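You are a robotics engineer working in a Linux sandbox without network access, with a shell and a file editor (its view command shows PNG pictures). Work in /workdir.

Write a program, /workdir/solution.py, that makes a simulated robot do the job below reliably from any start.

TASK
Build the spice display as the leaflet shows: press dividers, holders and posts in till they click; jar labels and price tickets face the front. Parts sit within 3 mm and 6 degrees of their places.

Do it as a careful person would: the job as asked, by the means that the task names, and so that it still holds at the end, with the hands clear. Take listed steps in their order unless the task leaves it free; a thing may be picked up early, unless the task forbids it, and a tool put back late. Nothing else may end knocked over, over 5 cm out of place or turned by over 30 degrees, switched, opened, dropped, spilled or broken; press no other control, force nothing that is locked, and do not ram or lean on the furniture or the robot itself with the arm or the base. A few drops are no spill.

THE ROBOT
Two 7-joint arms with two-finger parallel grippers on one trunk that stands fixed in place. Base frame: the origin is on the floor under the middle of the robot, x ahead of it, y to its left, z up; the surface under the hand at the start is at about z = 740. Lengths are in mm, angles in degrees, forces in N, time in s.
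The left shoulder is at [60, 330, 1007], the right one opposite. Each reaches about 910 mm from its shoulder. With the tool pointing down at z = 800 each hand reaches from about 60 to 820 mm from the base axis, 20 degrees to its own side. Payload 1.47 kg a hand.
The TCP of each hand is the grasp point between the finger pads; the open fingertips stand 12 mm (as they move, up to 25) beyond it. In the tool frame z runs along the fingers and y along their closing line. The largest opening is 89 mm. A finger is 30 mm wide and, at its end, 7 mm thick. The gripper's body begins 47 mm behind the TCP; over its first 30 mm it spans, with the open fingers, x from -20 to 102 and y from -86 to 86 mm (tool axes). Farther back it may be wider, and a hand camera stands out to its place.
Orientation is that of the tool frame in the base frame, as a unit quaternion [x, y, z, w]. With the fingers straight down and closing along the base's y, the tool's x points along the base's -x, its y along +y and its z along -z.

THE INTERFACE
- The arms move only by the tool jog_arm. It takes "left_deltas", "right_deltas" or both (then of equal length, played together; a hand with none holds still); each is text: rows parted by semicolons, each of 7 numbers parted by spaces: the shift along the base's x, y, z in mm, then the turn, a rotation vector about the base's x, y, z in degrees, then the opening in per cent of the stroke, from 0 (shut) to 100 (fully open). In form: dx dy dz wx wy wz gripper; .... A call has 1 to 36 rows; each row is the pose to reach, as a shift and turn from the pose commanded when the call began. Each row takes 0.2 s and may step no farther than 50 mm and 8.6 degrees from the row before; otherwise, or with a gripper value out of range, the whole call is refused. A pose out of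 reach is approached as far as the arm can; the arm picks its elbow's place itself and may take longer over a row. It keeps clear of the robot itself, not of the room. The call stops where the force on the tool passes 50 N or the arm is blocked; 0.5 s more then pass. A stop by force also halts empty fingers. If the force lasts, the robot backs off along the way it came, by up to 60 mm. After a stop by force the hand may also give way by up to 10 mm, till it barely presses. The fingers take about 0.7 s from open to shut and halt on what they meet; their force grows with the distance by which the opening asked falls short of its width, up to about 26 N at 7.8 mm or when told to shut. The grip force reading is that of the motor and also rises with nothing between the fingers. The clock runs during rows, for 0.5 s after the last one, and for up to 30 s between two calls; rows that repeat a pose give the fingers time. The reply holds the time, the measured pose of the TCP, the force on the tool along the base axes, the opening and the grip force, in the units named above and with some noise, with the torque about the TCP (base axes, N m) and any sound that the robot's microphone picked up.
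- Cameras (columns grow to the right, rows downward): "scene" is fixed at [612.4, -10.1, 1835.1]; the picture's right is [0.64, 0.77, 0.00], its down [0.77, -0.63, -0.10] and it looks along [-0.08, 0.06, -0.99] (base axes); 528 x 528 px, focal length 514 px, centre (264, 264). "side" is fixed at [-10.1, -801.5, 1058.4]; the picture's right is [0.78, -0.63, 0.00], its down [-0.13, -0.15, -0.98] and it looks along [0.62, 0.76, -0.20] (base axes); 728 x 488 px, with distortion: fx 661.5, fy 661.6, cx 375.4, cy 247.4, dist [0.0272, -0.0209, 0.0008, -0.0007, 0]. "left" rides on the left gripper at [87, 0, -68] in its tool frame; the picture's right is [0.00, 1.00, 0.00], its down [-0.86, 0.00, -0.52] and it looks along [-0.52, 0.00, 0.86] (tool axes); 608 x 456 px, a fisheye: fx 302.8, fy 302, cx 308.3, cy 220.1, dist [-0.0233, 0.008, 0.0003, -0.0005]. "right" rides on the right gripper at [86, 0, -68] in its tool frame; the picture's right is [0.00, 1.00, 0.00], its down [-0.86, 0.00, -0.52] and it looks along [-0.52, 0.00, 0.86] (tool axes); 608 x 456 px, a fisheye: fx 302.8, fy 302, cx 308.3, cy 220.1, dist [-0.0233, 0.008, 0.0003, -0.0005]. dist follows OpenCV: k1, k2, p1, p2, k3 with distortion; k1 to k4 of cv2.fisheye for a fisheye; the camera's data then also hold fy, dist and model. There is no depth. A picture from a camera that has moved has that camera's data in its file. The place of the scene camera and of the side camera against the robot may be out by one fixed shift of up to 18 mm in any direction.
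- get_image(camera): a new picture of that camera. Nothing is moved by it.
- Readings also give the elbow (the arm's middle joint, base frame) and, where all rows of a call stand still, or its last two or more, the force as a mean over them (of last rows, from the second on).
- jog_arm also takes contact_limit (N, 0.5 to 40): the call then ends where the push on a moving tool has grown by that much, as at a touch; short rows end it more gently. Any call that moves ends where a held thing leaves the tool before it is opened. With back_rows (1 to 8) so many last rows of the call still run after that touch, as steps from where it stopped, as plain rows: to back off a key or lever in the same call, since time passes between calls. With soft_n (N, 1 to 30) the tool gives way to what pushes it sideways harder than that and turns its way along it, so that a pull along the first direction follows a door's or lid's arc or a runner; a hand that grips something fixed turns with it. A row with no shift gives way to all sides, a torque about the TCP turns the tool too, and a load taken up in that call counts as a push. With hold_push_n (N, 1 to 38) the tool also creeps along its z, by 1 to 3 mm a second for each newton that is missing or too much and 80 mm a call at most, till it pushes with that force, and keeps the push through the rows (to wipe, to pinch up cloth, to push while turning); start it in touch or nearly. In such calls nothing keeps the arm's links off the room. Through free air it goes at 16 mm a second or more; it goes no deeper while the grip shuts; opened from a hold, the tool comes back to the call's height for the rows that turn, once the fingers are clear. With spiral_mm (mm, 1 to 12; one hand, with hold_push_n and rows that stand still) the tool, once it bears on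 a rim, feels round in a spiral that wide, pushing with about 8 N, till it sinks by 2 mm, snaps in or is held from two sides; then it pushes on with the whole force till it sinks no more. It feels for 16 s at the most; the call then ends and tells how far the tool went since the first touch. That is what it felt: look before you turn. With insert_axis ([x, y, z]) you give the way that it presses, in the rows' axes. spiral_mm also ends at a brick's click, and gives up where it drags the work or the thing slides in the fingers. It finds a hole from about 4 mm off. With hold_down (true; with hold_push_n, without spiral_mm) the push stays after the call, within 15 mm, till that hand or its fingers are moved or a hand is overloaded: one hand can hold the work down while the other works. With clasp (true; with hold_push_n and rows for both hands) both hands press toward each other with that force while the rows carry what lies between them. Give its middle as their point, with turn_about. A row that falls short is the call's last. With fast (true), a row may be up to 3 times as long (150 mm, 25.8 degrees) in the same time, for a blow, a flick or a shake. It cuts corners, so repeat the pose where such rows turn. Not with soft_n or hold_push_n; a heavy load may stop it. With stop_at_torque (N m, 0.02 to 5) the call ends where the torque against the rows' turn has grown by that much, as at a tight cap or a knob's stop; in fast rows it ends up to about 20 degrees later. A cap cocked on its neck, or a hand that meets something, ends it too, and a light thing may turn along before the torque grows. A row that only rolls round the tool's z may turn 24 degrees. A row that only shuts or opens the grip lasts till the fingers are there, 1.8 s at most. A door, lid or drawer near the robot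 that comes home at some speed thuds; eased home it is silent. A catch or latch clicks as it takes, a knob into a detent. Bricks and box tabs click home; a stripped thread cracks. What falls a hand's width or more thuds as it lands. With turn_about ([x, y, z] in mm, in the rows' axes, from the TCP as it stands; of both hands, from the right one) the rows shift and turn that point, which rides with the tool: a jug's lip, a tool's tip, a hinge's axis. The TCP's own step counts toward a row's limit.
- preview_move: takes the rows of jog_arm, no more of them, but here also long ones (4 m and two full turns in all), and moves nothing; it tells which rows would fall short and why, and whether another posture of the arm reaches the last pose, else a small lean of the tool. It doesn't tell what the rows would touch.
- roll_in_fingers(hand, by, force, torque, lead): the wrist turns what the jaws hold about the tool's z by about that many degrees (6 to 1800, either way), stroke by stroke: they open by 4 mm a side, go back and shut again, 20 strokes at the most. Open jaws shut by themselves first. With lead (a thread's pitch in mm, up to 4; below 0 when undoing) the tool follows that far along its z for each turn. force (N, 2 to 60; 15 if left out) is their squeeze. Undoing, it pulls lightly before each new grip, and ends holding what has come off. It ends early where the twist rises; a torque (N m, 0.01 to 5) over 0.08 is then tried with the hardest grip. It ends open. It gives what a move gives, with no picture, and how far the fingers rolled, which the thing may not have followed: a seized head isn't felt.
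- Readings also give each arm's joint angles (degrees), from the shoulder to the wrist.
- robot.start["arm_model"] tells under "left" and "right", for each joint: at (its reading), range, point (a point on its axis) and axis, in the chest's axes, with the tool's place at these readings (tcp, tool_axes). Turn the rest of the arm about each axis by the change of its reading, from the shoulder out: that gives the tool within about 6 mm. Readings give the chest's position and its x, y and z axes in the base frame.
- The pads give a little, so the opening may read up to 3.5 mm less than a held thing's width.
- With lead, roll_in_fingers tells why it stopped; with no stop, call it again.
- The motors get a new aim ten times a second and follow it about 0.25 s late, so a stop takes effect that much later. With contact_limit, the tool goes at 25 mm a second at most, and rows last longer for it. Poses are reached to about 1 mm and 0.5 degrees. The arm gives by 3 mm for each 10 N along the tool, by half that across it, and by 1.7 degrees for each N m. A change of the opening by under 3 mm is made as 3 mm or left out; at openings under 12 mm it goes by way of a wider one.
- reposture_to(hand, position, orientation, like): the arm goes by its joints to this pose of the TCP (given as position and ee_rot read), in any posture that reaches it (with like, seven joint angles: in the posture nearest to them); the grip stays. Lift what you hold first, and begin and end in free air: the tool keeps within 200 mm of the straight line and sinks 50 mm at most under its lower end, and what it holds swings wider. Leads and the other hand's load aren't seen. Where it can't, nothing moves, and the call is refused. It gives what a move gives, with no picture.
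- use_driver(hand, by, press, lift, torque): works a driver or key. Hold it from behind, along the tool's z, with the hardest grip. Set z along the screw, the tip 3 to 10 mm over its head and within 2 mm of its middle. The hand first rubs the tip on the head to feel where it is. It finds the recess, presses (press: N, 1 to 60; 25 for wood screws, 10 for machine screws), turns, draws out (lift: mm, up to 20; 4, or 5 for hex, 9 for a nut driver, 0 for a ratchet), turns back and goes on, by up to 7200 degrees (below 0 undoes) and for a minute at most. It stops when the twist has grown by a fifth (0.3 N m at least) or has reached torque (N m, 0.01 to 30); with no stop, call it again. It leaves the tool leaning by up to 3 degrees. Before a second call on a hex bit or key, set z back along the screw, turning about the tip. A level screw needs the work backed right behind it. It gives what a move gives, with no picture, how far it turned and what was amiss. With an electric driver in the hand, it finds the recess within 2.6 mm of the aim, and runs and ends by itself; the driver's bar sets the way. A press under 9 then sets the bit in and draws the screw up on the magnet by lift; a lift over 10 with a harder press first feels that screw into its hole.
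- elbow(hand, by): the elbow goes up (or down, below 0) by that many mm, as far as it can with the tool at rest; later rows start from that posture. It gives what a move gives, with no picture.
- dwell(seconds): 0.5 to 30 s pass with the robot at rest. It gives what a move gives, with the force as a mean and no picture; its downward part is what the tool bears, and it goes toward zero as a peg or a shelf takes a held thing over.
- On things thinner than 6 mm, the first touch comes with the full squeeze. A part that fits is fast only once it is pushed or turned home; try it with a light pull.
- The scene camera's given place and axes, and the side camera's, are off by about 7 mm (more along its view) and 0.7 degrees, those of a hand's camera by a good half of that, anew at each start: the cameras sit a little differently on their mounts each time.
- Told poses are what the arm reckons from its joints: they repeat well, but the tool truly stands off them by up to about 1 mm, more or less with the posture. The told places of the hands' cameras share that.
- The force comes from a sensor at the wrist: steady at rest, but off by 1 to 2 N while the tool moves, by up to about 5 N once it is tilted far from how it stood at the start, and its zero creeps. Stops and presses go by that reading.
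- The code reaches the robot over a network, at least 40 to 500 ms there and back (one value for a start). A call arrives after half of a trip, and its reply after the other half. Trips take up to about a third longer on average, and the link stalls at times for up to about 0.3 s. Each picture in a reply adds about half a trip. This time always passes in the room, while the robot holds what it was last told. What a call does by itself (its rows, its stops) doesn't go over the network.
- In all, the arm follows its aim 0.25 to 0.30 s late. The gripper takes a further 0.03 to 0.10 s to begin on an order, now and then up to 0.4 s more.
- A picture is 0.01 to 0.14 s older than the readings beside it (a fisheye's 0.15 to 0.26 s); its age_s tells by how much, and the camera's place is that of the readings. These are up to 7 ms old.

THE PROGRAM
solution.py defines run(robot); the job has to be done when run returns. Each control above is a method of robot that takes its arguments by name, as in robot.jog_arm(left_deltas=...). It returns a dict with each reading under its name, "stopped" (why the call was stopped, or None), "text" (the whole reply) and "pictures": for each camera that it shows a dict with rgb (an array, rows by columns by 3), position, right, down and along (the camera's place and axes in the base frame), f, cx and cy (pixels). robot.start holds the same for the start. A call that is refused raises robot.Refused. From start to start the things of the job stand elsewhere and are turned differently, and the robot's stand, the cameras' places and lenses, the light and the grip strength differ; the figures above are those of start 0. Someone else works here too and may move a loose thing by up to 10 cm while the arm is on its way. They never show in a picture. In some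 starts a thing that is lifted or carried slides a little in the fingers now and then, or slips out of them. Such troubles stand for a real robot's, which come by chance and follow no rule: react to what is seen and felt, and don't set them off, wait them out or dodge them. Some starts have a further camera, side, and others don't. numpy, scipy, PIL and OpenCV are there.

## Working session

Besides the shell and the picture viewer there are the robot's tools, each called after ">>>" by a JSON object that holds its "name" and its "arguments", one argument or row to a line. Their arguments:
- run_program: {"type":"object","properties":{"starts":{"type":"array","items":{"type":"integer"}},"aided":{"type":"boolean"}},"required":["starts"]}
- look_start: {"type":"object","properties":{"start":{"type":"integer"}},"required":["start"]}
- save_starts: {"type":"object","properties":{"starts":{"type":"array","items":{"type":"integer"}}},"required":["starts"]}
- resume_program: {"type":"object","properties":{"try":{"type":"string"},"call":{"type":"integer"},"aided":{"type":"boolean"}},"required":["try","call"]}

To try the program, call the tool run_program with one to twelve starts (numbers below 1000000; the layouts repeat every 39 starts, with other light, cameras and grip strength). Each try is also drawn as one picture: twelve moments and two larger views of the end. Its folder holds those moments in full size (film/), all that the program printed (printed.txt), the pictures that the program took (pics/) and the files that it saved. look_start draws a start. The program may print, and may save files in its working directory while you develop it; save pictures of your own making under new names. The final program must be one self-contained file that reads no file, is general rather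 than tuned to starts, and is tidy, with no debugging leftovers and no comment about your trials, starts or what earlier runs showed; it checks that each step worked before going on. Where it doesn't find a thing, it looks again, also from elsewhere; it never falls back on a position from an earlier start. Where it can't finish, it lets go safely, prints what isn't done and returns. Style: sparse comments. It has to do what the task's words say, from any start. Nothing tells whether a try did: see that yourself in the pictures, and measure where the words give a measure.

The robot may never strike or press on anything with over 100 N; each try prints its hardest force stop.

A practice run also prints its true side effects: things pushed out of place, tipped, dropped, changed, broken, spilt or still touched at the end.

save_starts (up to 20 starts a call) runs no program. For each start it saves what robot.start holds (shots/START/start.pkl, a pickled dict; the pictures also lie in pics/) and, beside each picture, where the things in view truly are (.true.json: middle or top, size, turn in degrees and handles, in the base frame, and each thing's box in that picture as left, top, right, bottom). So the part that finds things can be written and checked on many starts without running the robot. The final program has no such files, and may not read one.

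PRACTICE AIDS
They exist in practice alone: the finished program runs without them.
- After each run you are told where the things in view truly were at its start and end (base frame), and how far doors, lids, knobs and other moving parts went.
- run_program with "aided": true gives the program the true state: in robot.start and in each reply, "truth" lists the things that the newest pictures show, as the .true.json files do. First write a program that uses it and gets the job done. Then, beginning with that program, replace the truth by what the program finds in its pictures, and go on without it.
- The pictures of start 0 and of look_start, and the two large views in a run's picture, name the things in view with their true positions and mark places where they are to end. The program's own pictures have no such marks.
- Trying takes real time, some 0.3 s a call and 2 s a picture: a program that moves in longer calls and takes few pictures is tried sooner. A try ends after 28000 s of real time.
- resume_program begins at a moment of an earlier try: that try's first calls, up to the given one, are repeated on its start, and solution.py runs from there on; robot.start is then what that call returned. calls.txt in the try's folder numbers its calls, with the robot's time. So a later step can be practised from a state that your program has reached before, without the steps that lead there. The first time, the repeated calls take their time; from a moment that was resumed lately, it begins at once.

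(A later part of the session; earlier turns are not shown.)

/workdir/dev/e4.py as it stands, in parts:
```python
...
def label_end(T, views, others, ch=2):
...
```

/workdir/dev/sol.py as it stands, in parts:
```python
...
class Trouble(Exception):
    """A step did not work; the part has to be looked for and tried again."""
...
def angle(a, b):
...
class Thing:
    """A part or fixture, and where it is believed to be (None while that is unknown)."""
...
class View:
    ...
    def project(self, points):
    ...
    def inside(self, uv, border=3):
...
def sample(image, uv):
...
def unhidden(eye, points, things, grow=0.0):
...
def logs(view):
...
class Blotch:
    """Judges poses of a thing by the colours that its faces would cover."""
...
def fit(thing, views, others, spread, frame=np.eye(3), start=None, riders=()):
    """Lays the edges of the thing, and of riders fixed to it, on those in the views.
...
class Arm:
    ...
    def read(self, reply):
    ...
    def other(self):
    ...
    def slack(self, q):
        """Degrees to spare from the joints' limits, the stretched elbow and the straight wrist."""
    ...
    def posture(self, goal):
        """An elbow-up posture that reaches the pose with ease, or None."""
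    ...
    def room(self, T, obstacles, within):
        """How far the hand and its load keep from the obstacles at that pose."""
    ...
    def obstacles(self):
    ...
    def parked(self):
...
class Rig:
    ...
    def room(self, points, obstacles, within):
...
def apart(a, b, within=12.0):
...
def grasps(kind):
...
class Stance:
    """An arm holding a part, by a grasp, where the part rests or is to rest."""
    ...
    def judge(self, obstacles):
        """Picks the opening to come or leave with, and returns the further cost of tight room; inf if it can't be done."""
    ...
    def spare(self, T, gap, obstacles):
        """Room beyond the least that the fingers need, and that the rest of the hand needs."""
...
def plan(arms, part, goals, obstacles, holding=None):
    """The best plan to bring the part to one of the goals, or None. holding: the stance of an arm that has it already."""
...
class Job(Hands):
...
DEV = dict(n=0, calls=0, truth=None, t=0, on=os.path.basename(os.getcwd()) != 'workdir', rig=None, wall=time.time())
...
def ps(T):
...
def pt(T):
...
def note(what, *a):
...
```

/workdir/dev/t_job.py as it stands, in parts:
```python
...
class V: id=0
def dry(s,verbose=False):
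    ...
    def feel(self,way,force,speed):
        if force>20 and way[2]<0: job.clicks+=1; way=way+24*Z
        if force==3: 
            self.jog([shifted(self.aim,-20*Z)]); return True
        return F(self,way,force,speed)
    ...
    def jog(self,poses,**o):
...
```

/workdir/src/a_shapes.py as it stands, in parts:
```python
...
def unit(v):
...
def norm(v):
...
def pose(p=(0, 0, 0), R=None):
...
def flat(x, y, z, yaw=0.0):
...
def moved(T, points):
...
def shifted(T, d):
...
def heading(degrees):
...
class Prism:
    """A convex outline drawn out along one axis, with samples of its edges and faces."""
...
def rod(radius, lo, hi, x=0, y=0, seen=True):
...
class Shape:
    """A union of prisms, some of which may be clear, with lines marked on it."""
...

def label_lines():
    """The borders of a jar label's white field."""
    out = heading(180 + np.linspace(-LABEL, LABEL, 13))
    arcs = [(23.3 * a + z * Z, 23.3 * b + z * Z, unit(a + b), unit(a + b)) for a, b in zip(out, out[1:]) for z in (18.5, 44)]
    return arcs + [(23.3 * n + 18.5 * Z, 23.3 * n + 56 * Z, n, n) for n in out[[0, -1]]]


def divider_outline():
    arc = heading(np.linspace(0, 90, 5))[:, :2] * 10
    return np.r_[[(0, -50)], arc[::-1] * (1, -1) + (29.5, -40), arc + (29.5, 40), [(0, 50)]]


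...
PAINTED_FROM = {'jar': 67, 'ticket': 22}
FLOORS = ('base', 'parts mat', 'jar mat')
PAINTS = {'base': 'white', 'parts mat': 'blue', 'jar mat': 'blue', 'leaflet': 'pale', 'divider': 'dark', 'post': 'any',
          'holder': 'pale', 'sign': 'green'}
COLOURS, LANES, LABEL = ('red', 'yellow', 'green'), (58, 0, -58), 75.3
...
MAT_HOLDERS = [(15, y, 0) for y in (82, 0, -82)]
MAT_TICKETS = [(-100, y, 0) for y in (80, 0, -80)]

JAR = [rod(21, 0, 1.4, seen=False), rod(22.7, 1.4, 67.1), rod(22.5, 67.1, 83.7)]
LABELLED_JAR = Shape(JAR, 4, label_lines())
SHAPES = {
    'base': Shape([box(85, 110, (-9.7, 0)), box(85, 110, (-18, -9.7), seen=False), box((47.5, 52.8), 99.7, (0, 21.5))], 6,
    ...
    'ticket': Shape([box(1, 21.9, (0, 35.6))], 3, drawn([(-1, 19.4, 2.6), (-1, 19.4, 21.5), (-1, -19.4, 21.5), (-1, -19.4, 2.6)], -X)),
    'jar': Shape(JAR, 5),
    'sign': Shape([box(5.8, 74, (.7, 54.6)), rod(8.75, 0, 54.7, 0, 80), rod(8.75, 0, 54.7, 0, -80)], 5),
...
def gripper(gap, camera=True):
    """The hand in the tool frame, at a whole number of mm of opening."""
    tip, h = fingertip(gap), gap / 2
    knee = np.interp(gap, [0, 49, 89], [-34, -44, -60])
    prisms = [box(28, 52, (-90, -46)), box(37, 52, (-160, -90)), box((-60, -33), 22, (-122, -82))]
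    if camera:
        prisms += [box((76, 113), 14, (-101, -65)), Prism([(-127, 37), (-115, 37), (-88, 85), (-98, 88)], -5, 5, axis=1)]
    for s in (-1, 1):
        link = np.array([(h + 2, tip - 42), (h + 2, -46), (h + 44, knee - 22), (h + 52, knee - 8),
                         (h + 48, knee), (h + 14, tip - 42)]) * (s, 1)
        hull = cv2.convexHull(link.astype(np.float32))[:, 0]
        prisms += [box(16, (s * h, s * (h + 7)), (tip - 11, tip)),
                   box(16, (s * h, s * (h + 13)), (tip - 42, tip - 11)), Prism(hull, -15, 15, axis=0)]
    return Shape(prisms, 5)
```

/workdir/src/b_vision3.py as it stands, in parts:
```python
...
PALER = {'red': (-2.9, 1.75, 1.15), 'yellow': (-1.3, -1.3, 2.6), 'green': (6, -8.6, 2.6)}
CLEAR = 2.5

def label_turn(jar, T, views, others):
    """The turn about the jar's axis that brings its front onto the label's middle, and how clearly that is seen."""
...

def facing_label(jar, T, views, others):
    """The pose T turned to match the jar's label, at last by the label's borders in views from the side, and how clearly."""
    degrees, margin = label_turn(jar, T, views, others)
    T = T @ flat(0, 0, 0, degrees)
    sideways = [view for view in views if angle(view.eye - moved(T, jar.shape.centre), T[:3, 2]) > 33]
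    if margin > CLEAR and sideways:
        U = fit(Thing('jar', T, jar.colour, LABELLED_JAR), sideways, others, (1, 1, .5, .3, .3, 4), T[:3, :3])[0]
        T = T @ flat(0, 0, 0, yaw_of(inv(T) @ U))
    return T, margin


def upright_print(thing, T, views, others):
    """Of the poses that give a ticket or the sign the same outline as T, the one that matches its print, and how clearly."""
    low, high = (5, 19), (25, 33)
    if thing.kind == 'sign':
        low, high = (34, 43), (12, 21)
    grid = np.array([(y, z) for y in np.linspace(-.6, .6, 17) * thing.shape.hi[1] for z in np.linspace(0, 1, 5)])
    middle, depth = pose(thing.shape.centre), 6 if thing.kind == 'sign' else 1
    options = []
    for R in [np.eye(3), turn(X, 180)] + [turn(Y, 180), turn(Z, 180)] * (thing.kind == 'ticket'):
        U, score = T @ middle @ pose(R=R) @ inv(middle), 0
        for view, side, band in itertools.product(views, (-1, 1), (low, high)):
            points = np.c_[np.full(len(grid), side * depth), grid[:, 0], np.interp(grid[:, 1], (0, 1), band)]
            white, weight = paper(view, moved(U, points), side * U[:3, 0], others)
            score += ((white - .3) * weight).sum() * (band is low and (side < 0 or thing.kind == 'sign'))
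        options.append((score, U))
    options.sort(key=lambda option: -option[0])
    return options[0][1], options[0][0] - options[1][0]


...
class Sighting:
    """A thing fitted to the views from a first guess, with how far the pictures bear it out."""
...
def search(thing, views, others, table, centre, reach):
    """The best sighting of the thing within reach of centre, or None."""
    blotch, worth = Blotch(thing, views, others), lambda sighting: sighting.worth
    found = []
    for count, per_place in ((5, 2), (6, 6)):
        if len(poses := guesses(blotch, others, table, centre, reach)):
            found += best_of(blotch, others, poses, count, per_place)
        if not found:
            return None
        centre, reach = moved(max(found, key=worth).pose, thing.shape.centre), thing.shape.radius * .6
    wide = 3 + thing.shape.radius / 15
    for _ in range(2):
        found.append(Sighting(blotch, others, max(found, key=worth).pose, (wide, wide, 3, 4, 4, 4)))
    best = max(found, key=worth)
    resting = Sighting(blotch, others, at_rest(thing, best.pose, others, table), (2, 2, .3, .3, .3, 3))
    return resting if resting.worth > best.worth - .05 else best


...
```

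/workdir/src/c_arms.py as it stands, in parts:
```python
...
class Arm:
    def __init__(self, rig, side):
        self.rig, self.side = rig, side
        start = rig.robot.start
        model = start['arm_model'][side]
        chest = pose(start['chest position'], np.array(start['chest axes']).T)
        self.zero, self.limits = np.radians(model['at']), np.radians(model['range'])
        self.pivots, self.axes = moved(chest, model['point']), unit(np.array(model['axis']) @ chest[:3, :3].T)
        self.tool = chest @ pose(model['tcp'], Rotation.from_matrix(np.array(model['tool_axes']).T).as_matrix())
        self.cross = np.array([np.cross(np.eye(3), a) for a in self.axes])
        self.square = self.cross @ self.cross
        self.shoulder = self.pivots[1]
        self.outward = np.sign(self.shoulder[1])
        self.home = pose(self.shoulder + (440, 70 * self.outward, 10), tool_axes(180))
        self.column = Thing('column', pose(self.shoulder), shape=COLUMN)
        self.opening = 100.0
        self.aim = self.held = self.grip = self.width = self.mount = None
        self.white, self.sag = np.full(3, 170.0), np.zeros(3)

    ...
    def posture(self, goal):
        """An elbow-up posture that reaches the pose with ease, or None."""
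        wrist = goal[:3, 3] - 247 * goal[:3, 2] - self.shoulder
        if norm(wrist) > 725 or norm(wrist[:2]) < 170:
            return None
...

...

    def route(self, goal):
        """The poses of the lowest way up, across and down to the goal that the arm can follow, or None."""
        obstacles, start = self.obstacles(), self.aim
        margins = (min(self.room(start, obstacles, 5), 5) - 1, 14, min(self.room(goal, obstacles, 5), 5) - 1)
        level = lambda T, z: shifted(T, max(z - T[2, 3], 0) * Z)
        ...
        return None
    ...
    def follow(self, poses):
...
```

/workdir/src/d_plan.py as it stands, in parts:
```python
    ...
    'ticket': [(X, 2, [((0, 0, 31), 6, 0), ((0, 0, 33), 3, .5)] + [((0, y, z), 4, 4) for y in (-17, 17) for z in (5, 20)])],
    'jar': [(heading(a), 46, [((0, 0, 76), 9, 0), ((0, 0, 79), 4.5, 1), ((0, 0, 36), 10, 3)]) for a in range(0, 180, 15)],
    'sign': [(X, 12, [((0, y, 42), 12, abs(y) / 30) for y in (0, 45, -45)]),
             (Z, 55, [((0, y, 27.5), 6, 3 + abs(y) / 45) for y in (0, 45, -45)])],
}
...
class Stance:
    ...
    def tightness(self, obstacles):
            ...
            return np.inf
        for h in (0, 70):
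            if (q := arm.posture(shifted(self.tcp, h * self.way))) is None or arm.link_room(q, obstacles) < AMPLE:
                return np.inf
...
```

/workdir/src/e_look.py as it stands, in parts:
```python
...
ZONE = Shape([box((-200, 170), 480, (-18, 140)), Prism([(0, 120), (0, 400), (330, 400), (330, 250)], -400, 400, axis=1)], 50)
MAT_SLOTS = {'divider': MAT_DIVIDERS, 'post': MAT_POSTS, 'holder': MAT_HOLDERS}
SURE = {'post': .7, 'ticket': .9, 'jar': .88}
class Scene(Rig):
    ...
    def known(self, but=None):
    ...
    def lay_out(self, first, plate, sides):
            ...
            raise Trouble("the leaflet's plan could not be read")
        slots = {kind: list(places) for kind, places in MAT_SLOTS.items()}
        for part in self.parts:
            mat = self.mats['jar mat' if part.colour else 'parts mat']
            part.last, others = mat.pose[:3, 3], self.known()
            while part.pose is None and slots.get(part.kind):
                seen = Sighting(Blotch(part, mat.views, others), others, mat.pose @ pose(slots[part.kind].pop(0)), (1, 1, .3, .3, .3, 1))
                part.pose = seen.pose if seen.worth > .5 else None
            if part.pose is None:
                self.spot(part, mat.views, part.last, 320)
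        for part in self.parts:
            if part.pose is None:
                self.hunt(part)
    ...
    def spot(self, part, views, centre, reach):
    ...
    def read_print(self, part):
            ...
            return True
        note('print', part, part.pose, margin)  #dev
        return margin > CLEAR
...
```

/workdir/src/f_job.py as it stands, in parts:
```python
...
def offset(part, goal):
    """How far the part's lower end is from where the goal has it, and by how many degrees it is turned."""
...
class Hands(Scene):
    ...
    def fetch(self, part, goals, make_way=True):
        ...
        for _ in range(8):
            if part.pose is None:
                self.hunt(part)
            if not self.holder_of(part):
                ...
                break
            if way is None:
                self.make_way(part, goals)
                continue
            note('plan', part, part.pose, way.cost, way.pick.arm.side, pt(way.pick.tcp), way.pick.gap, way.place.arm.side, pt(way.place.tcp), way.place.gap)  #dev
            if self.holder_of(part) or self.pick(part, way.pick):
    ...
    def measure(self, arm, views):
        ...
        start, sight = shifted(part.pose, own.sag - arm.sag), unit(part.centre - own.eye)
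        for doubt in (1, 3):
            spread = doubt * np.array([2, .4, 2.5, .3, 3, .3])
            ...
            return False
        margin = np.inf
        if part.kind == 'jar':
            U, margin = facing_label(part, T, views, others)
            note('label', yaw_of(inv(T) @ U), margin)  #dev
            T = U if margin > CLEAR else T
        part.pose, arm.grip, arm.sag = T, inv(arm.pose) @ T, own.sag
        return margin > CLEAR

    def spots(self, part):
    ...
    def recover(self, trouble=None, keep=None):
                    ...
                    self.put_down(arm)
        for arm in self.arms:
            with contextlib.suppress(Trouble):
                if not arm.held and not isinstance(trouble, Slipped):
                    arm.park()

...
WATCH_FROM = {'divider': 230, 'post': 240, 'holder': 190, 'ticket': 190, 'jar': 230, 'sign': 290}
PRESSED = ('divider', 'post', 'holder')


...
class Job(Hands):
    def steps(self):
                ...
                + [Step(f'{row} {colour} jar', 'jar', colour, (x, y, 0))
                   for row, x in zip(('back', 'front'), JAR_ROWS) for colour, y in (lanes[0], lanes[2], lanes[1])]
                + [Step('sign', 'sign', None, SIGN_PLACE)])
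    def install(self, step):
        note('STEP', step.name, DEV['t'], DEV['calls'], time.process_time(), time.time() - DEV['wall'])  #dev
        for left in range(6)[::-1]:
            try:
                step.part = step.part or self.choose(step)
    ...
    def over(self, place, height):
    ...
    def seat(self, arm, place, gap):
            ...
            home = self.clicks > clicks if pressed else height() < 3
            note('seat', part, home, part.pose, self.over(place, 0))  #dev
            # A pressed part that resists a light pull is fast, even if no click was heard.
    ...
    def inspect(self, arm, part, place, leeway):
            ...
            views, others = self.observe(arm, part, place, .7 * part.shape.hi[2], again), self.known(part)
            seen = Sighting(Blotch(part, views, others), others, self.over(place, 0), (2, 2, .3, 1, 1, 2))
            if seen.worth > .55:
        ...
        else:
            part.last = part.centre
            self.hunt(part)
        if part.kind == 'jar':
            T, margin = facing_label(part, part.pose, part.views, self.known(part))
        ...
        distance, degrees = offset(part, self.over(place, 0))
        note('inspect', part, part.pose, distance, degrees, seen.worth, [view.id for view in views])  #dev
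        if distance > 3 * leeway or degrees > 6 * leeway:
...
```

```bash
cd /workdir; python3 - <<'EOF'
def sub(path, old, new):
    s=open(path).read(); assert s.count(old)==1,(path,old[:60],s.count(old)); open(path,'w').write(s.replace(old,new))
def cut(path,a,b,new):
    s=open(path).read(); i=s.index(a); j=s.index(b,i); open(path,'w').write(s[:i]+new+s[j:])
A='src/a_shapes.py'
cut(A,'def label_lines():','def divider_outline','')
cut(A,'JAR = [rod(21','SHAPES = {','')
sub(A,"Shape(JAR, 5)","Shape([rod(21, 0, 1.4, seen=False), rod(22.7, 1.4, 67.1), rod(22.5, 67.1, 83.7)], 5)")
cut(A,"        link = np.array([(h + 2","    return Shape(prisms, 5)",'''        finger = [(h, tip), (h + 7, tip), (h + 13, tip - 9), (h + 13, tip - 42), (h, tip - 42)]
        link = [(h + 2, tip - 42), (h + 2, -46), (h + 44, knee - 22), (h + 52, knee - 8), (h + 48, knee), (h + 14, tip - 42)]
        for outline, half in ((finger, 16), (link, 15)):
            prisms.append(Prism(cv2.convexHull(np.float32(outline) * np.float32((s, 1)))[:, 0], -half, half, axis=0))
''')
V='src/b_vision3.py'
cut(V,'def facing_label(','def upright_print','''def label_end(T, views, others):
    """The small turn about a jar's axis that brings the end of its label's white field onto the one seen; 0 if none is."""
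    degrees = np.arange(-13, 13.1, .5)
    drops, whole = np.zeros(len(degrees)), 0
    for view, side in itertools.product(views, (1, -1)):
        normals = heading(180 + side * LABEL + degrees)
        points = moved(T, normals[:, None] * 23.2 + np.outer(np.arange(21, 43), Z))
        uv, towards = view.project(points), view.eye - points.mean((0, 1))
        rows = (view.inside(uv) & unhidden(view.eye, points.reshape(-1, 3), others + view.blockers, 1).reshape(len(uv), -1)).all(0)
        facing = unit(towards) @ T[:3, :3] @ unit(normals.mean(0))
        if facing > .5 and rows.any():
            blue, weight = np.exp(sample(logs(view), uv[:, rows])[..., 2]).mean(1), rows.sum() * facing * 200 / norm(towards)
            drops, whole = drops - weight * side * np.gradient(blue) / blue.max(), whole + weight
    drops = ndimage.gaussian_filter1d(drops, 2)
    if whole < 1.5 or drops.max() < .02 * whole:
        return 0.0
    peak = np.maximum(drops - .6 * drops.max(), 0) * (abs(degrees - degrees[drops.argmax()]) < 5)
    return degrees @ peak / peak.sum()


def facing_label(jar, T, views, others):
    """The pose T turned to match the jar's label, and how clearly that is seen."""
    degrees, margin = label_turn(jar, T, views, others)
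    T = T @ flat(0, 0, 0, degrees)
    return T @ flat(0, 0, 0, label_end(T, views, others)), margin


''')
sub(V,"CLEAR = 2.5","CLEAR = 3.2")
sub(V,"resting.worth > best.worth - .05","resting.worth > best.worth - .1")
D='src/d_plan.py'
sub(D,"for a in range(0, 180, 15)],\n","for a in range(0, 180, 15)]\n           + [(heading(a), 46, [(s * heading(a + 90) + 76 * Z, 9, .5) for s in (8, -8)]) for a in (45, 135)],\n")
E='src/e_look.py'
sub(E,"'holder': MAT_HOLDERS}","'holder': MAT_HOLDERS, 'ticket': MAT_TICKETS}")
cut(E,"        slots = {kind: list(places)","            if part.pose is None:\n                self.spot",'''        for part in self.parts:
            mat = self.mats['jar mat' if part.colour else 'parts mat']
            part.last, others = mat.pose[:3, 3], self.known()
            for slot in MAT_SLOTS.get(part.kind, ()):
                if all(norm(t.pose[:3, 3] - moved(mat.pose, slot)) > 10 for t in others if t in self.parts):
                    seen = Sighting(Blotch(part, mat.views, others), others, mat.pose @ pose(slot), (1, 1, .3, .3, .3, 1))
                    if seen.worth > (SURE['ticket'] if part.colour else .5):
                        part.pose, part.views = seen.pose, list(mat.views)
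                        break
''')
sub(E,'''                part.last = part.centre
                self.spot(part, near, part.last, 130)
''','''                part.last, before = part.centre, (part.pose, part.views)
                if self.spot(part, near, part.last, 130) and norm(part.centre - part.last) < 7:
                    part.pose, part.views = before
''')
sub(E,"note('print', part, part.pose, margin)","note('print', part, part.pose, margin, [view.id for view in part.views])")
F='src/f_job.py'
cut(F,"        for doubt in (1, 3):","        margin = np.inf",'''        lay = lambda spread, shift: fit(part, views, others, spread, arm.pose[:3, :3], shifted(start, shift))
        best = lay((1, .4, 1, .2, .6, .2), 0)
        for doubt in (1, 3):
            slid = max((lay(doubt * np.array([2, .4, 2.5, .3, 3, .3]), shift) for shift in (0, 3 * sight, -3 * sight, -5 * Z, -10 * Z)),
                       key=lambda result: result[1])
            T, met, length = best = slid if slid[1] > best[1] + .04 else best
            if met > .6 and length > 40:
                break
        if met < .5 or length < 40:
            return False
''')
sub(F,"(lanes[0], lanes[2], lanes[1])","(lanes[1], lanes[0], lanes[2])")
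cut(F,"            if part.kind == 'jar':\n                if not arm.feel((4","            note('seat'",'''            if attempt and part.kind != 'jar':
                arm.jog([arm.aim] * 3, hold_push_n=30 if pressed else 8, spiral_mm=2 + attempt, insert_axis=[0, 0, -1])
            elif pressed:
                arm.feel(-(height() + 30) * Z, 30, 1.5)
            else:
                arm.feel(-(height() + .8) * Z, 4, 1.5)
            home = self.clicks > clicks if pressed else height() < 7
''')
cut(F,"        if part.kind == 'jar':\n            T, margin = facing_label(part, part.pose, part.views","        note('inspect'",'''        if part.kind == 'jar':
            T, margin = facing_label(part, part.pose, part.views, others)
            part.pose = T if margin > CLEAR else part.pose @ flat(0, 0, 0, label_end(part.pose, part.views, others))
        else:
            leeway = 1.3
        distance, degrees = offset(part, self.over(place, 0))
''')
sub(F,"(2, 2, .3, 1, 1, 2))","(2, 2, .3, .4, .4, 2))")
EOF
python3 dev/build.py; cd dev; (python3 t_job.py $(seq 0 19) > /tmp/a.txt &  python3 t_job.py $(seq 20 38) >/tmp/b.txt; wait) & sleep 570; cut -c1-400 /tmp/a.txt /tmp/b.txt
```

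```text
2119 lines
0 [568  10] T798 cpu38
1 [618  60] T679 cpu30 holder 3 15s TROUBLE(there is no way to bring the holder to its place) FAILED;
2 [668 -40] T739 cpu72 holder 2 74s ASIDE-sign 15/28/29; holder 3 12s TROUBLE(there is no way to bring the holder to its place) FAILED; front green jar 59s ASIDE-jar 35/38/33;
3 [618  60] T709 cpu55 holder 3 15s TROUBLE(there is no way to bring the holder to its place) FAILED;
4 [518  60] T759 cpu74 holder 3 65s ASIDE-sign 15/38/29;
5 [618  10] T768 cpu55 back green jar 77s TROUBLE(the left arm has no free way) ASIDE-jar FAILED;
6 [568 160] T756 cpu44
7 [568  60] T681 cpu68 holder 2 64s ASIDE-sign 0/38/29; holder 3 15s TROUBLE(there is no way to bring the holder to its place) FAILED;
8 [518 110] T693 cpu46 holder 3 21s TROUBLE(there is no way to bring the holder to its place) FAILED;
9 [618 160] T708 cpu60 holder 3 18s TROUBLE(there is no way to bring the holder to its place) FAILED;
20 [568  10] T706 cpu30
21 [568 110] T682 cpu28 holder 3 18s TROUBLE(there is no way to bring the holder to its place) FAILED;
22 [518  10] T664 cpu28 holder 3 15s TROUBLE(there is no way to bring the holder to its place) FAILED;
23 [568  10] T672 cpu34 holder 3 19s TROUBLE(there is no way to bring the holder to its place) FAILED;
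24 [568  10] T790 cpu49
25 [618 -40] T737 cpu43
26 [468 -90] T689 cpu48 holder 3 9s TROUBLE(there is no way to bring the holder to its place) FAILED;
27 [518 160] T694 cpu47 holder 3 17s TROUBLE(there is no way to bring the holder to its place) FAILED;
28 [618  10] T798 cpu51 back green jar 77s TROUBLE(the left arm has no free way) ASIDE-jar FAILED;
29 [568  10] T717 cpu50
30 [568  10] T762 cpu55 holder 3 18s TROUBLE(there is no way to bring the holder to its place) FAILED;
31 [518 160] T734 cpu54 holder 3 15s TROUBLE(there is no way to bring the holder to its place) FAILED;
```

```bash
cd /workdir/dev; pkill -f t_job.py; sed -i 's/way=way+24\*Z/way=way+30*Z/' t_job.py; (python3 t_job.py 22 e > /tmp/a.txt &  python3 t_job.py 28 e >/tmp/b.txt; wait); grep -A12 'STEP holder 3' /tmp/a.txt | cut -c1-170; grep -A40 'STEP back green' /tmp/b.txt | cut -c1-170 | head -40
```

```text
STEP holder 3 268.4 101 20.66 20.28
TROUBLE there is no way to bring the holder to its place
  #102 t274 jog l (430.7 362.6 1006.8 y167 t9) F[0. 0. 0.] g88.8 q[-22, -20, 20, 129, -3, 71, -15]   
  #103 t275 jog l (499.7 400.0 1016.9 y180 t0) F[0. 0. 0.] g88.8 q[-26, -6, 17, 115, 2, 71, -11]   
  #104 t280 jog r (499.9 -400.0 1016.9 y-180 t0) F[0. 0. 0.] g25.0 q[-36, -7, 25, 116, 3, 71, -12]   
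  #105 t283 rep r (499.9 -400.0 1016.9 y-180 t0) F[0. 0. 0.] g25.0 q[-9, -6, 0, 116, 0, 71, -9]   
TROUBLE there is no way to bring the holder to its place
TROUBLE there is no way to bring the holder to its place
TROUBLE there is no way to bring the holder to its place
TROUBLE there is no way to bring the holder to its place
TROUBLE there is no way to bring the holder to its place
STEP red ticket 283.4 105 21.52 21.12
plan red ticket (398.0 230.0 752.0 y0.0 t0.0) 0.13 left (398.0 230.0 802.0 y90 t0) 28 left (448.0 68.0 811.8 y90 t0) 18
STEP back green jar 566.2 197 44.94 44.09
plan green jar (598.0 230.0 752.0 y-17.0 t0.0) 0.68 left (598.0 230.0 841.3 y103 t0) 72 left (639.0 -48.0 847.3 y120 t0) 62
  #198 t567 jog l (639.0 68.0 886.2 y-120 t0) F[0. 0. 0.] g72.0 q[29, 37, -7, 79, 5, 65, 82]   
  #199 t572 jog l (598.0 230.0 883.1 y103 t0) F[0. 0. 0.] g72.0 q[0, 20, 12, 106, -5, 55, -63]   
  #200 t575 jog l (598.0 230.0 841.3 y103 t0) F[0. 0. 0.] g72.0 q[0, 23, 12, 108, -6, 49, -62] 7  
  #201 t576 jog l (598.0 230.0 841.3 y103 t0) F[0. 0. 0.] g45.7 q[0, 23, 12, 108, -6, 49, -62]   
  #202 t578 jog l (598.0 230.0 855.3 y103 t0) F[0. 0. 0.] g45.7 q[0, 22, 12, 108, -6, 51, -63] 25  
  #203 t583 jog r (500.1 -399.8 1016.9 y-180 t0) F[0. 0. 0.] g68.0 q[-19, -6, 9, 115, 1, 71, -10]   
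  #204 t586 jog l (499.9 400.2 1016.9 y-180 t0) F[0. 0. 0.] g45.7 q[-9, -6, 0, 116, 0, 71, -9]   
TROUBLE the left arm has no free way
plan green jar (499.9 400.2 927.6 y60.0 t0.0) 0.55 left (499.9 400.2 1016.9 y-180 t0) None left (639.0 -48.0 847.3 y120 t0) 62
TROUBLE the left arm has no free way
plan green jar (499.9 400.2 927.6 y60.0 t0.0) 0.23 left (499.9 400.2 1016.9 y-180 t0) None left (554.0 266.0 841.3 y120 t0) 62
  #205 t589 jog l (554.0 266.0 861.3 y120 t0) F[0. 0. 0.] g45.7 q[0, 13, 8, 119, -2, 48, -51]   
  #206 t590 jog l (554.0 266.0 841.3 y120 t0) F[0. 0. 0.] g45.7 q[0, 15, 8, 120, -3, 45, -50]   
  #207 t592 jog l (554.0 266.0 841.3 y120 t0) F[0. 0. 0.] g62.0 q[0, 15, 8, 120, -3, 45, -50]   
  #208 t594 jog l (554.0 266.0 880.2 y120 t0) F[0. 0. 0.] g62.0 q[-1, 11, 8, 118, -2, 51, -51]   
  #209 t597 jog l (499.9 400.2 1016.9 y-180 t0) F[0. 0. 0.] g62.0 q[-8, -6, -1, 116, 0, 71, -9]   
plan green jar (554.0 266.0 752.0 y0.0 t0.0) 0.6 left (554.0 266.0 841.3 y120 t0) 72 left (639.0 -48.0 847.3 y120 t0) 62
  #210 t598 jog l (499.9 400.2 1016.9 y-180 t0) F[0. 0. 0.] g72.0 q[-8, -6, -1, 116, 0, 71, -9]   
  #211 t601 jog l (554.0 266.0 883.1 y120 t0) F[0. 0. 0.] g72.0 q[0, 11, 8, 118, -2, 51, -51]   
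  #212 t604 jog l (554.0 266.0 841.3 y120 t0) F[0. 0. 0.] g72.0 q[0, 15, 8, 120, -3, 45, -51] 7  
  #213 t605 jog l (554.0 266.0 841.3 y120 t0) F[0. 0. 0.] g45.7 q[0, 15, 8, 120, -3, 45, -51]   
  #214 t607 jog l (554.0 266.0 855.3 y120 t0) F[0. 0. 0.] g45.7 q[0, 14, 8, 120, -2, 47, -51] 25  
  #215 t610 jog l (499.9 400.2 1016.9 y-180 t0) F[0. 0. 0.] g45.7 q[-8, -6, -1, 116, 0, 71, -9]   
TROUBLE the left arm has no free way
plan green jar (499.9 400.2 927.6 y60.0 t0.0) 0.55 left (499.9 400.2 1016.9 y-180 t0) None left (639.0 -48.0 847.3 y120 t0) 62
TROUBLE the left arm has no free way
plan green jar (499.9 400.2 927.6 y60.0 t0.0) 0.23 left (499.9 400.2 1016.9 y-180 t0) None left (554.0 266.0 841.3 y120 t0) 62
  #216 t613 jog l (554.0 266.0 861.3 y120 t0) F[0. 0. 0.] g45.7 q[1, 13, 7, 119, -2, 48, -51]   
  #217 t614 jog l (554.0 266.0 841.3 y120 t0) F[0. 0. 0.] g45.7 q[1, 15, 7, 120, -3, 45, -51]   
  #218 t615 jog l (554.0 266.0 841.3 y120 t0) F[0. 0. 0.] g62.0 q[1, 15, 7, 120, -3, 45, -51]   
  #219 t617 jog l (554.0 266.0 880.2 y120 t0) F[0. 0. 0.] g62.0 q[1, 11, 7, 118, -2, 51, -51]   
  #220 t620 jog l (499.9 400.2 1016.9 y-180 t0) F[0. 0. 0.] g62.0 q[-7, -6, -2, 116, 0, 71, -9]   
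plan green jar (554.0 266.0 752.0 y0.0 t0.0) 0.6 left (554.0 266.0 841.3 y120 t0) 72 left (639.0 -48.0 847.3 y120 t0) 62
  #221 t621 jog l (499.9 400.2 1016.9 y-180 t0) F[0. 0. 0.] g72.0 q[-7, -6, -2, 116, 0, 71, -9]   
  #222 t624 jog l (554.0 266.0 883.1 y120 t0) F[0. 0. 0.] g72.0 q[1, 11, 7, 118, -2, 51, -51]   
  #223 t627 jog l (554.0 266.0 841.3 y120 t0) F[0. 0. 0.] g72.0 q[1, 15, 6, 120, -2, 45, -51] 7  
  #224 t628 jog l (554.0 266.0 841.3 y120 t0) F[0. 0. 0.] g45.7 q[1, 15, 6, 120, -2, 45, -51]   
  #225 t630 jog l (554.0 266.0 855.3 y120 t0) F[0. 0. 0.] g45.7 q[1, 14, 6, 120, -2, 47, -51] 25  
```

```bash
cd /workdir/dev; cat > d1.py <<'EOF'
from t_job import *
import sol
DEV['on']=False
mk=Job.make_way
def make_way(self,part,goals):
    print('part',ps(part.pose),[ps(t.pose) for t in self.parts if t.kind in('holder','sign')])
    obs=self.known(part)
    for arm in self.arms[1:]:
      for g in grasps('holder')[:96]:
        if g.tcp[2,2]<-.9:
            a=Stance(arm,g,part.pose,False); b=Stance(arm,g,goals[0],True)
            print(pt(a.tcp),g.possible,round(a.judge(obs),2),round(a.spare(a.tcp,10,obs),1),pt(b.tcp),round(b.judge(obs),2),round(b.spare(b.tcp,10,obs),1))
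    sys.exit()
Job.make_way=make_way
dry(22)
EOF
python3 d1.py
```

```text
part (513.0 -372.0 752.0 y0.0 t0.0) ['(564.0 -290.0 751.5 y0.0 t0.0)', '(448.0 10.0 758.0 y0.0 t0.0)', '(448.0 68.0 758.0 y0.0 t0.0)', '(513.0 -372.0 752.0 y0.0 t0.0)']
(513.0 -372.0 782.0 y-90 t0) True inf 0.1 (448.0 -48.0 788.0 y-90 t0) 0.0 6
(513.0 -372.0 782.0 y90 t0) True inf -1.2 (448.0 -48.0 788.0 y90 t0) 0.0 6
(513.0 -376.4 781.4 y-90 t15) False inf -1.0 (448.0 -52.4 787.4 y-90 t15) inf -1.0
(513.0 -376.4 781.4 y90 t15) False inf -1.0 (448.0 -52.4 787.4 y90 t15) inf -1.0
(513.0 -367.6 781.4 y-90 t15) False inf -1.0 (448.0 -43.6 787.4 y-90 t15) inf -1.0
(513.0 -367.6 781.4 y90 t15) False inf -1.0 (448.0 -43.6 787.4 y90 t15) inf -1.0
(513.0 -372.0 788.0 y-90 t0) True 0.9 3.0 (448.0 -48.0 794.0 y-90 t0) 0.0 6
(513.0 -372.0 788.0 y90 t0) True 0.9 3.0 (448.0 -48.0 794.0 y90 t0) 0.0 6
(513.0 -377.2 787.3 y-90 t15) True 0.9 3.0 (448.0 -53.2 793.3 y-90 t15) 0.26 2.4
(513.0 -377.2 787.3 y90 t15) True 0.9 3.0 (448.0 -53.2 793.3 y90 t15) 0.26 2.4
(513.0 -366.8 787.3 y-90 t15) True inf 1.3 (448.0 -42.8 793.3 y-90 t15) 0.26 2.4
(513.0 -366.8 787.3 y90 t15) True inf 1.4 (448.0 -42.8 793.3 y90 t15) 0.26 2.4
```

```bash
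cd /workdir/dev; cat > d1.py <<'EOF'
from t_job import *
import sol
DEV['on']=False
def make_way(self,part,goals):
    obs=self.known(part)
    print([(str(t),h,apart(Thing(part.kind, shifted(part.pose, h * Z)), t)) for h in (10,25,45) for t in obs if apart(Thing(part.kind, shifted(part.pose, h * Z)), t)<5])
    print(plan(self.arms,part,goals,obs), [ (str(t),ps(t.pose)) for t in obs if t.pose is not None and norm(t.centre-part.centre)<100])
    sys.exit()
Job.make_way=make_way
dry(22)
EOF
python3 d1.py; grep -n "tilt\|-.48\|-.62" ../src/d_plan.py | cut -c1-200
```

```text
[('ticket', 10, np.float64(-1.823745750082721)), ('ticket', 10, np.float64(-1.823745750082721)), ('ticket', 10, np.float64(-1.823745750082721)), ('parts mat', 10, np.float64(2.5999999999999996)), ('ticket', 25, np.float64(-1.6833333333333034)), ('ticket', 25, np.float64(-1.6833333333333034)), ('ticket', 25, np.float64(-1.6833333333333034)), ('ticket', 45, np.float64(1.999999999999977)), ('ticket', 45, np.float64(1.999999999999977)), ('ticket', 45, np.float64(1.999999999999977))]
None [('sign', '(564.0 -290.0 751.5 y0.0 t0.0)'), ('ticket', '(513.0 -372.0 752.0 y0.0 t0.0)'), ('ticket', '(513.0 -372.0 752.0 y0.0 t0.0)'), ('ticket', '(513.0 -372.0 752.0 y0.0 t0.0)'), ('parts mat', '(498.0 -290.0 752.0 y0.0 t0.0)')]
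63:        self.tilt = angle(self.tcp[:3, 2], -Z)
68:        self.cost = (grasp.cost / 2 + (self.tilt / (22 if placing else 32)) ** 2 + (self.twist / 170) ** 4 + (stretch / 55) ** 2
159:    places_by = lambda arm, grasp: [s for goal in goals if goal[2, :3] @ grasp.tcp[:3, 2] < -.62 for s in [Stance(arm, grasp, goal, True)]]
166:                 if part.pose[2, :3] @ grasp.tcp[:3, 2] < -.48 and abs(part.pose[2, :3] @ grasp.tcp[:3, 1]) < .5]
```

```bash
cd /workdir/dev; grep -n MAT_SLOTS t_plan.py ../src/*.py | cut -c1-220; cat > d1.py <<'EOF'
from t_job import *
import sol
DEV['on']=False
R=Arm.route
def route(self,goal):
    w=R(self,goal)
    if w is None and self.held and self.held.colour=='green' and self.held.kind=='jar' and self.other.parked():
        obs=self.obstacles(); print(pt(self.aim),pt(goal))
        for h in (0,30,50,75,105):
            T=shifted(goal,h*Z); q=self.posture(T); print(h,q is not None and (np.degrees(q).round(),self.slack(q)),self.room(T,obs,30))
        sys.exit()
    return w
Arm.route=route
dry(28)
EOF
```

```text
../src/e_look.py:6:MAT_SLOTS = {'divider': MAT_DIVIDERS, 'post': MAT_POSTS, 'holder': MAT_HOLDERS, 'ticket': MAT_TICKETS}
../src/e_look.py:18:        self.parts += [Thing(kind) for kind, slots in MAT_SLOTS.items() for _ in slots] + [Thing('ticket', colour=c) for c in COLOURS]
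../src/e_look.py:103:            for slot in MAT_SLOTS.get(part.kind, ()):
```

```bash
cd /workdir; python3 - <<'EOF'
def sub(path, old, new):
    s=open(path).read(); assert s.count(old)==1,(path,old[:60],s.count(old)); open(path,'w').write(s.replace(old,new))
sub('src/e_look.py',"[Thing(kind) for kind, slots in MAT_SLOTS.items() for _ in slots] + [Thing('ticket', colour=c) for c in COLOURS]","[Thing(kind) for kind in PRESSED for _ in MAT_SLOTS[kind]] + [Thing('ticket', colour=c) for c in COLOURS]")
sub('src/f_job.py',"PRESSED = ('divider', 'post', 'holder')\n","")
sub('src/a_shapes.py',"FLOORS = ('base', 'parts mat', 'jar mat')\n","FLOORS, PRESSED = ('base', 'parts mat', 'jar mat'), ('divider', 'post', 'holder')\n")
EOF
python3 dev/build.py; cd dev; python3 d1.py
```

```text
2118 lines
(598.0 230.0 855.3 y103 t0) (639.0 -48.0 898.3 y120 t0)
0 (array([ 33.,  52.,   0.,  50.,  -0.,  77., -27.]), np.float64(24.346393429975947)) 11.499999999999858
30 False 12.558435102818958
50 False 17.299999999999997
75 False 22.740762149187532
105 False 25.447185646292525
```

```bash
cd /workdir; python3 - <<'EOF'
def sub(path, old, new):
    s=open(path).read(); assert s.count(old)==1,(path,old[:60],s.count(old)); open(path,'w').write(s.replace(old,new))
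A='src/c_arms.py'
sub(A,"        self.opening = 100.0\n","        self.opening, self.barred = 100.0, []\n")
sub(A,'''        """An elbow-up posture that reaches the pose with ease, or None."""
''','''        """An elbow-up posture that reaches the pose with ease; None if there is none or the arm has lately failed to get there."""
        for T in self.barred:
            if norm((T - goal)[:2, 3]) < 35 and angle(T[:3, 2], goal[:3, 2]) < 8 and angle(T[:3, 0], goal[:3, 0]) < 40:
                return None
''')
sub(A,'''        if way is None:
            raise Trouble(f'the {self.side} arm has no free way')
        self.follow(way)
''','''        try:
            if (way := way if way is not None else self.route(goal, 8)) is None:
                raise Trouble(f'the {self.side} arm has no free way')
            self.follow(way)
        except Trouble as trouble:
            self.barred += [goal] * (not isinstance(trouble, Slipped))
            raise
''')
sub(A,"def route(self, goal):","def route(self, goal, margin=14):")
sub(A,"- 1, 14, min(self.room(goal","- 1, margin, min(self.room(goal")
sub('src/f_job.py',"        for left in range(6)[::-1]:\n","        for arm in self.arms:\n            arm.barred = []\n        for left in range(6)[::-1]:\n")
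sub('src/d_plan.py',"        for h in (0, 70):\n","        for h in (0, 90):\n")
EOF
python3 dev/build.py; cd dev; (python3 t_job.py $(seq 0 19) > /tmp/a.txt &  python3 t_job.py $(seq 20 38) >/tmp/b.txt; wait); cut -c1-300 /tmp/a.txt /tmp/b.txt
```

```text
2127 lines
Still running in the background as job /tmp/bash_jobs.1000/b6cd27cc8f55 (pid 6627).
```

```bash
cd /workdir; echo ----; cat /tmp/a.txt | tail -40; echo; cat /tmp/b.txt | tail -40; wc -l src/* solution.py
```

```text
----
0 [568  10] T790 cpu52
1 [618  60] T714 cpu46
2 [668 -40] T750 cpu82 holder 2 72s ASIDE-sign 15/28/29; front green jar 59s ASIDE-jar 35/38/33;
3 [618  60] T751 cpu50
4 [518  60] T750 cpu59 holder 3 64s ASIDE-sign 15/38/29;
5 [618  10] T723 cpu43
6 [568 160] T751 cpu44
7 [568  60] T710 cpu59 holder 3 59s ASIDE-sign 0/28/24;
8 [518 110] T692 cpu42
9 [618 160] T716 cpu42
10 [618  60] T746 cpu32 holder 3 99s ASIDE-sign 0/38/29;
11 [618 160] T686 cpu38
12 [568 -40] T713 cpu29
13 [618  60] T673 cpu30
14 [618  60] T716 cpu33
15 [618  60] T691 cpu33
16 [568  10] T694 cpu34
17 [568  10] T677 cpu28
18 [568 -40] T722 cpu42 holder 1 61s ASIDE-sign 15/38/29;
19 [618  60] T689 cpu31

20 [568  10] T698 cpu45
21 [568 110] T713 cpu37
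22 [518  10] T691 cpu44
23 [568  10] T724 cpu40
24 [568  10] T781 cpu44
25 [618 -40] T728 cpu40
26 [468 -90] T686 cpu46
27 [518 160] T725 cpu44
28 [618  10] T752 cpu44
29 [568  10] T709 cpu38
30 [568  10] T785 cpu40
31 [518 160] T800 cpu36
32 [618 110] T714 cpu34
33 [618  60] T732 cpu34
34 [568 110] T681 cpu31
35 [618 110] T720 cpu34 sign 67s ASIDE-sign 15/38/29;
36 [618 110] T774 cpu44 holder 3 67s ASIDE-sign 15/38/29;
37 [518  60] T725 cpu30
38 [568 110] T660 cpu27
   273 src/a_shapes.py
   154 src/b_vision.py
   221 src/b_vision2.py
   223 src/b_vision3.py
   392 src/c_arms.py
   180 src/d_plan.py
   207 src/e_look.py
   388 src/f_job.py
  2127 solution.py
  4165 total
```

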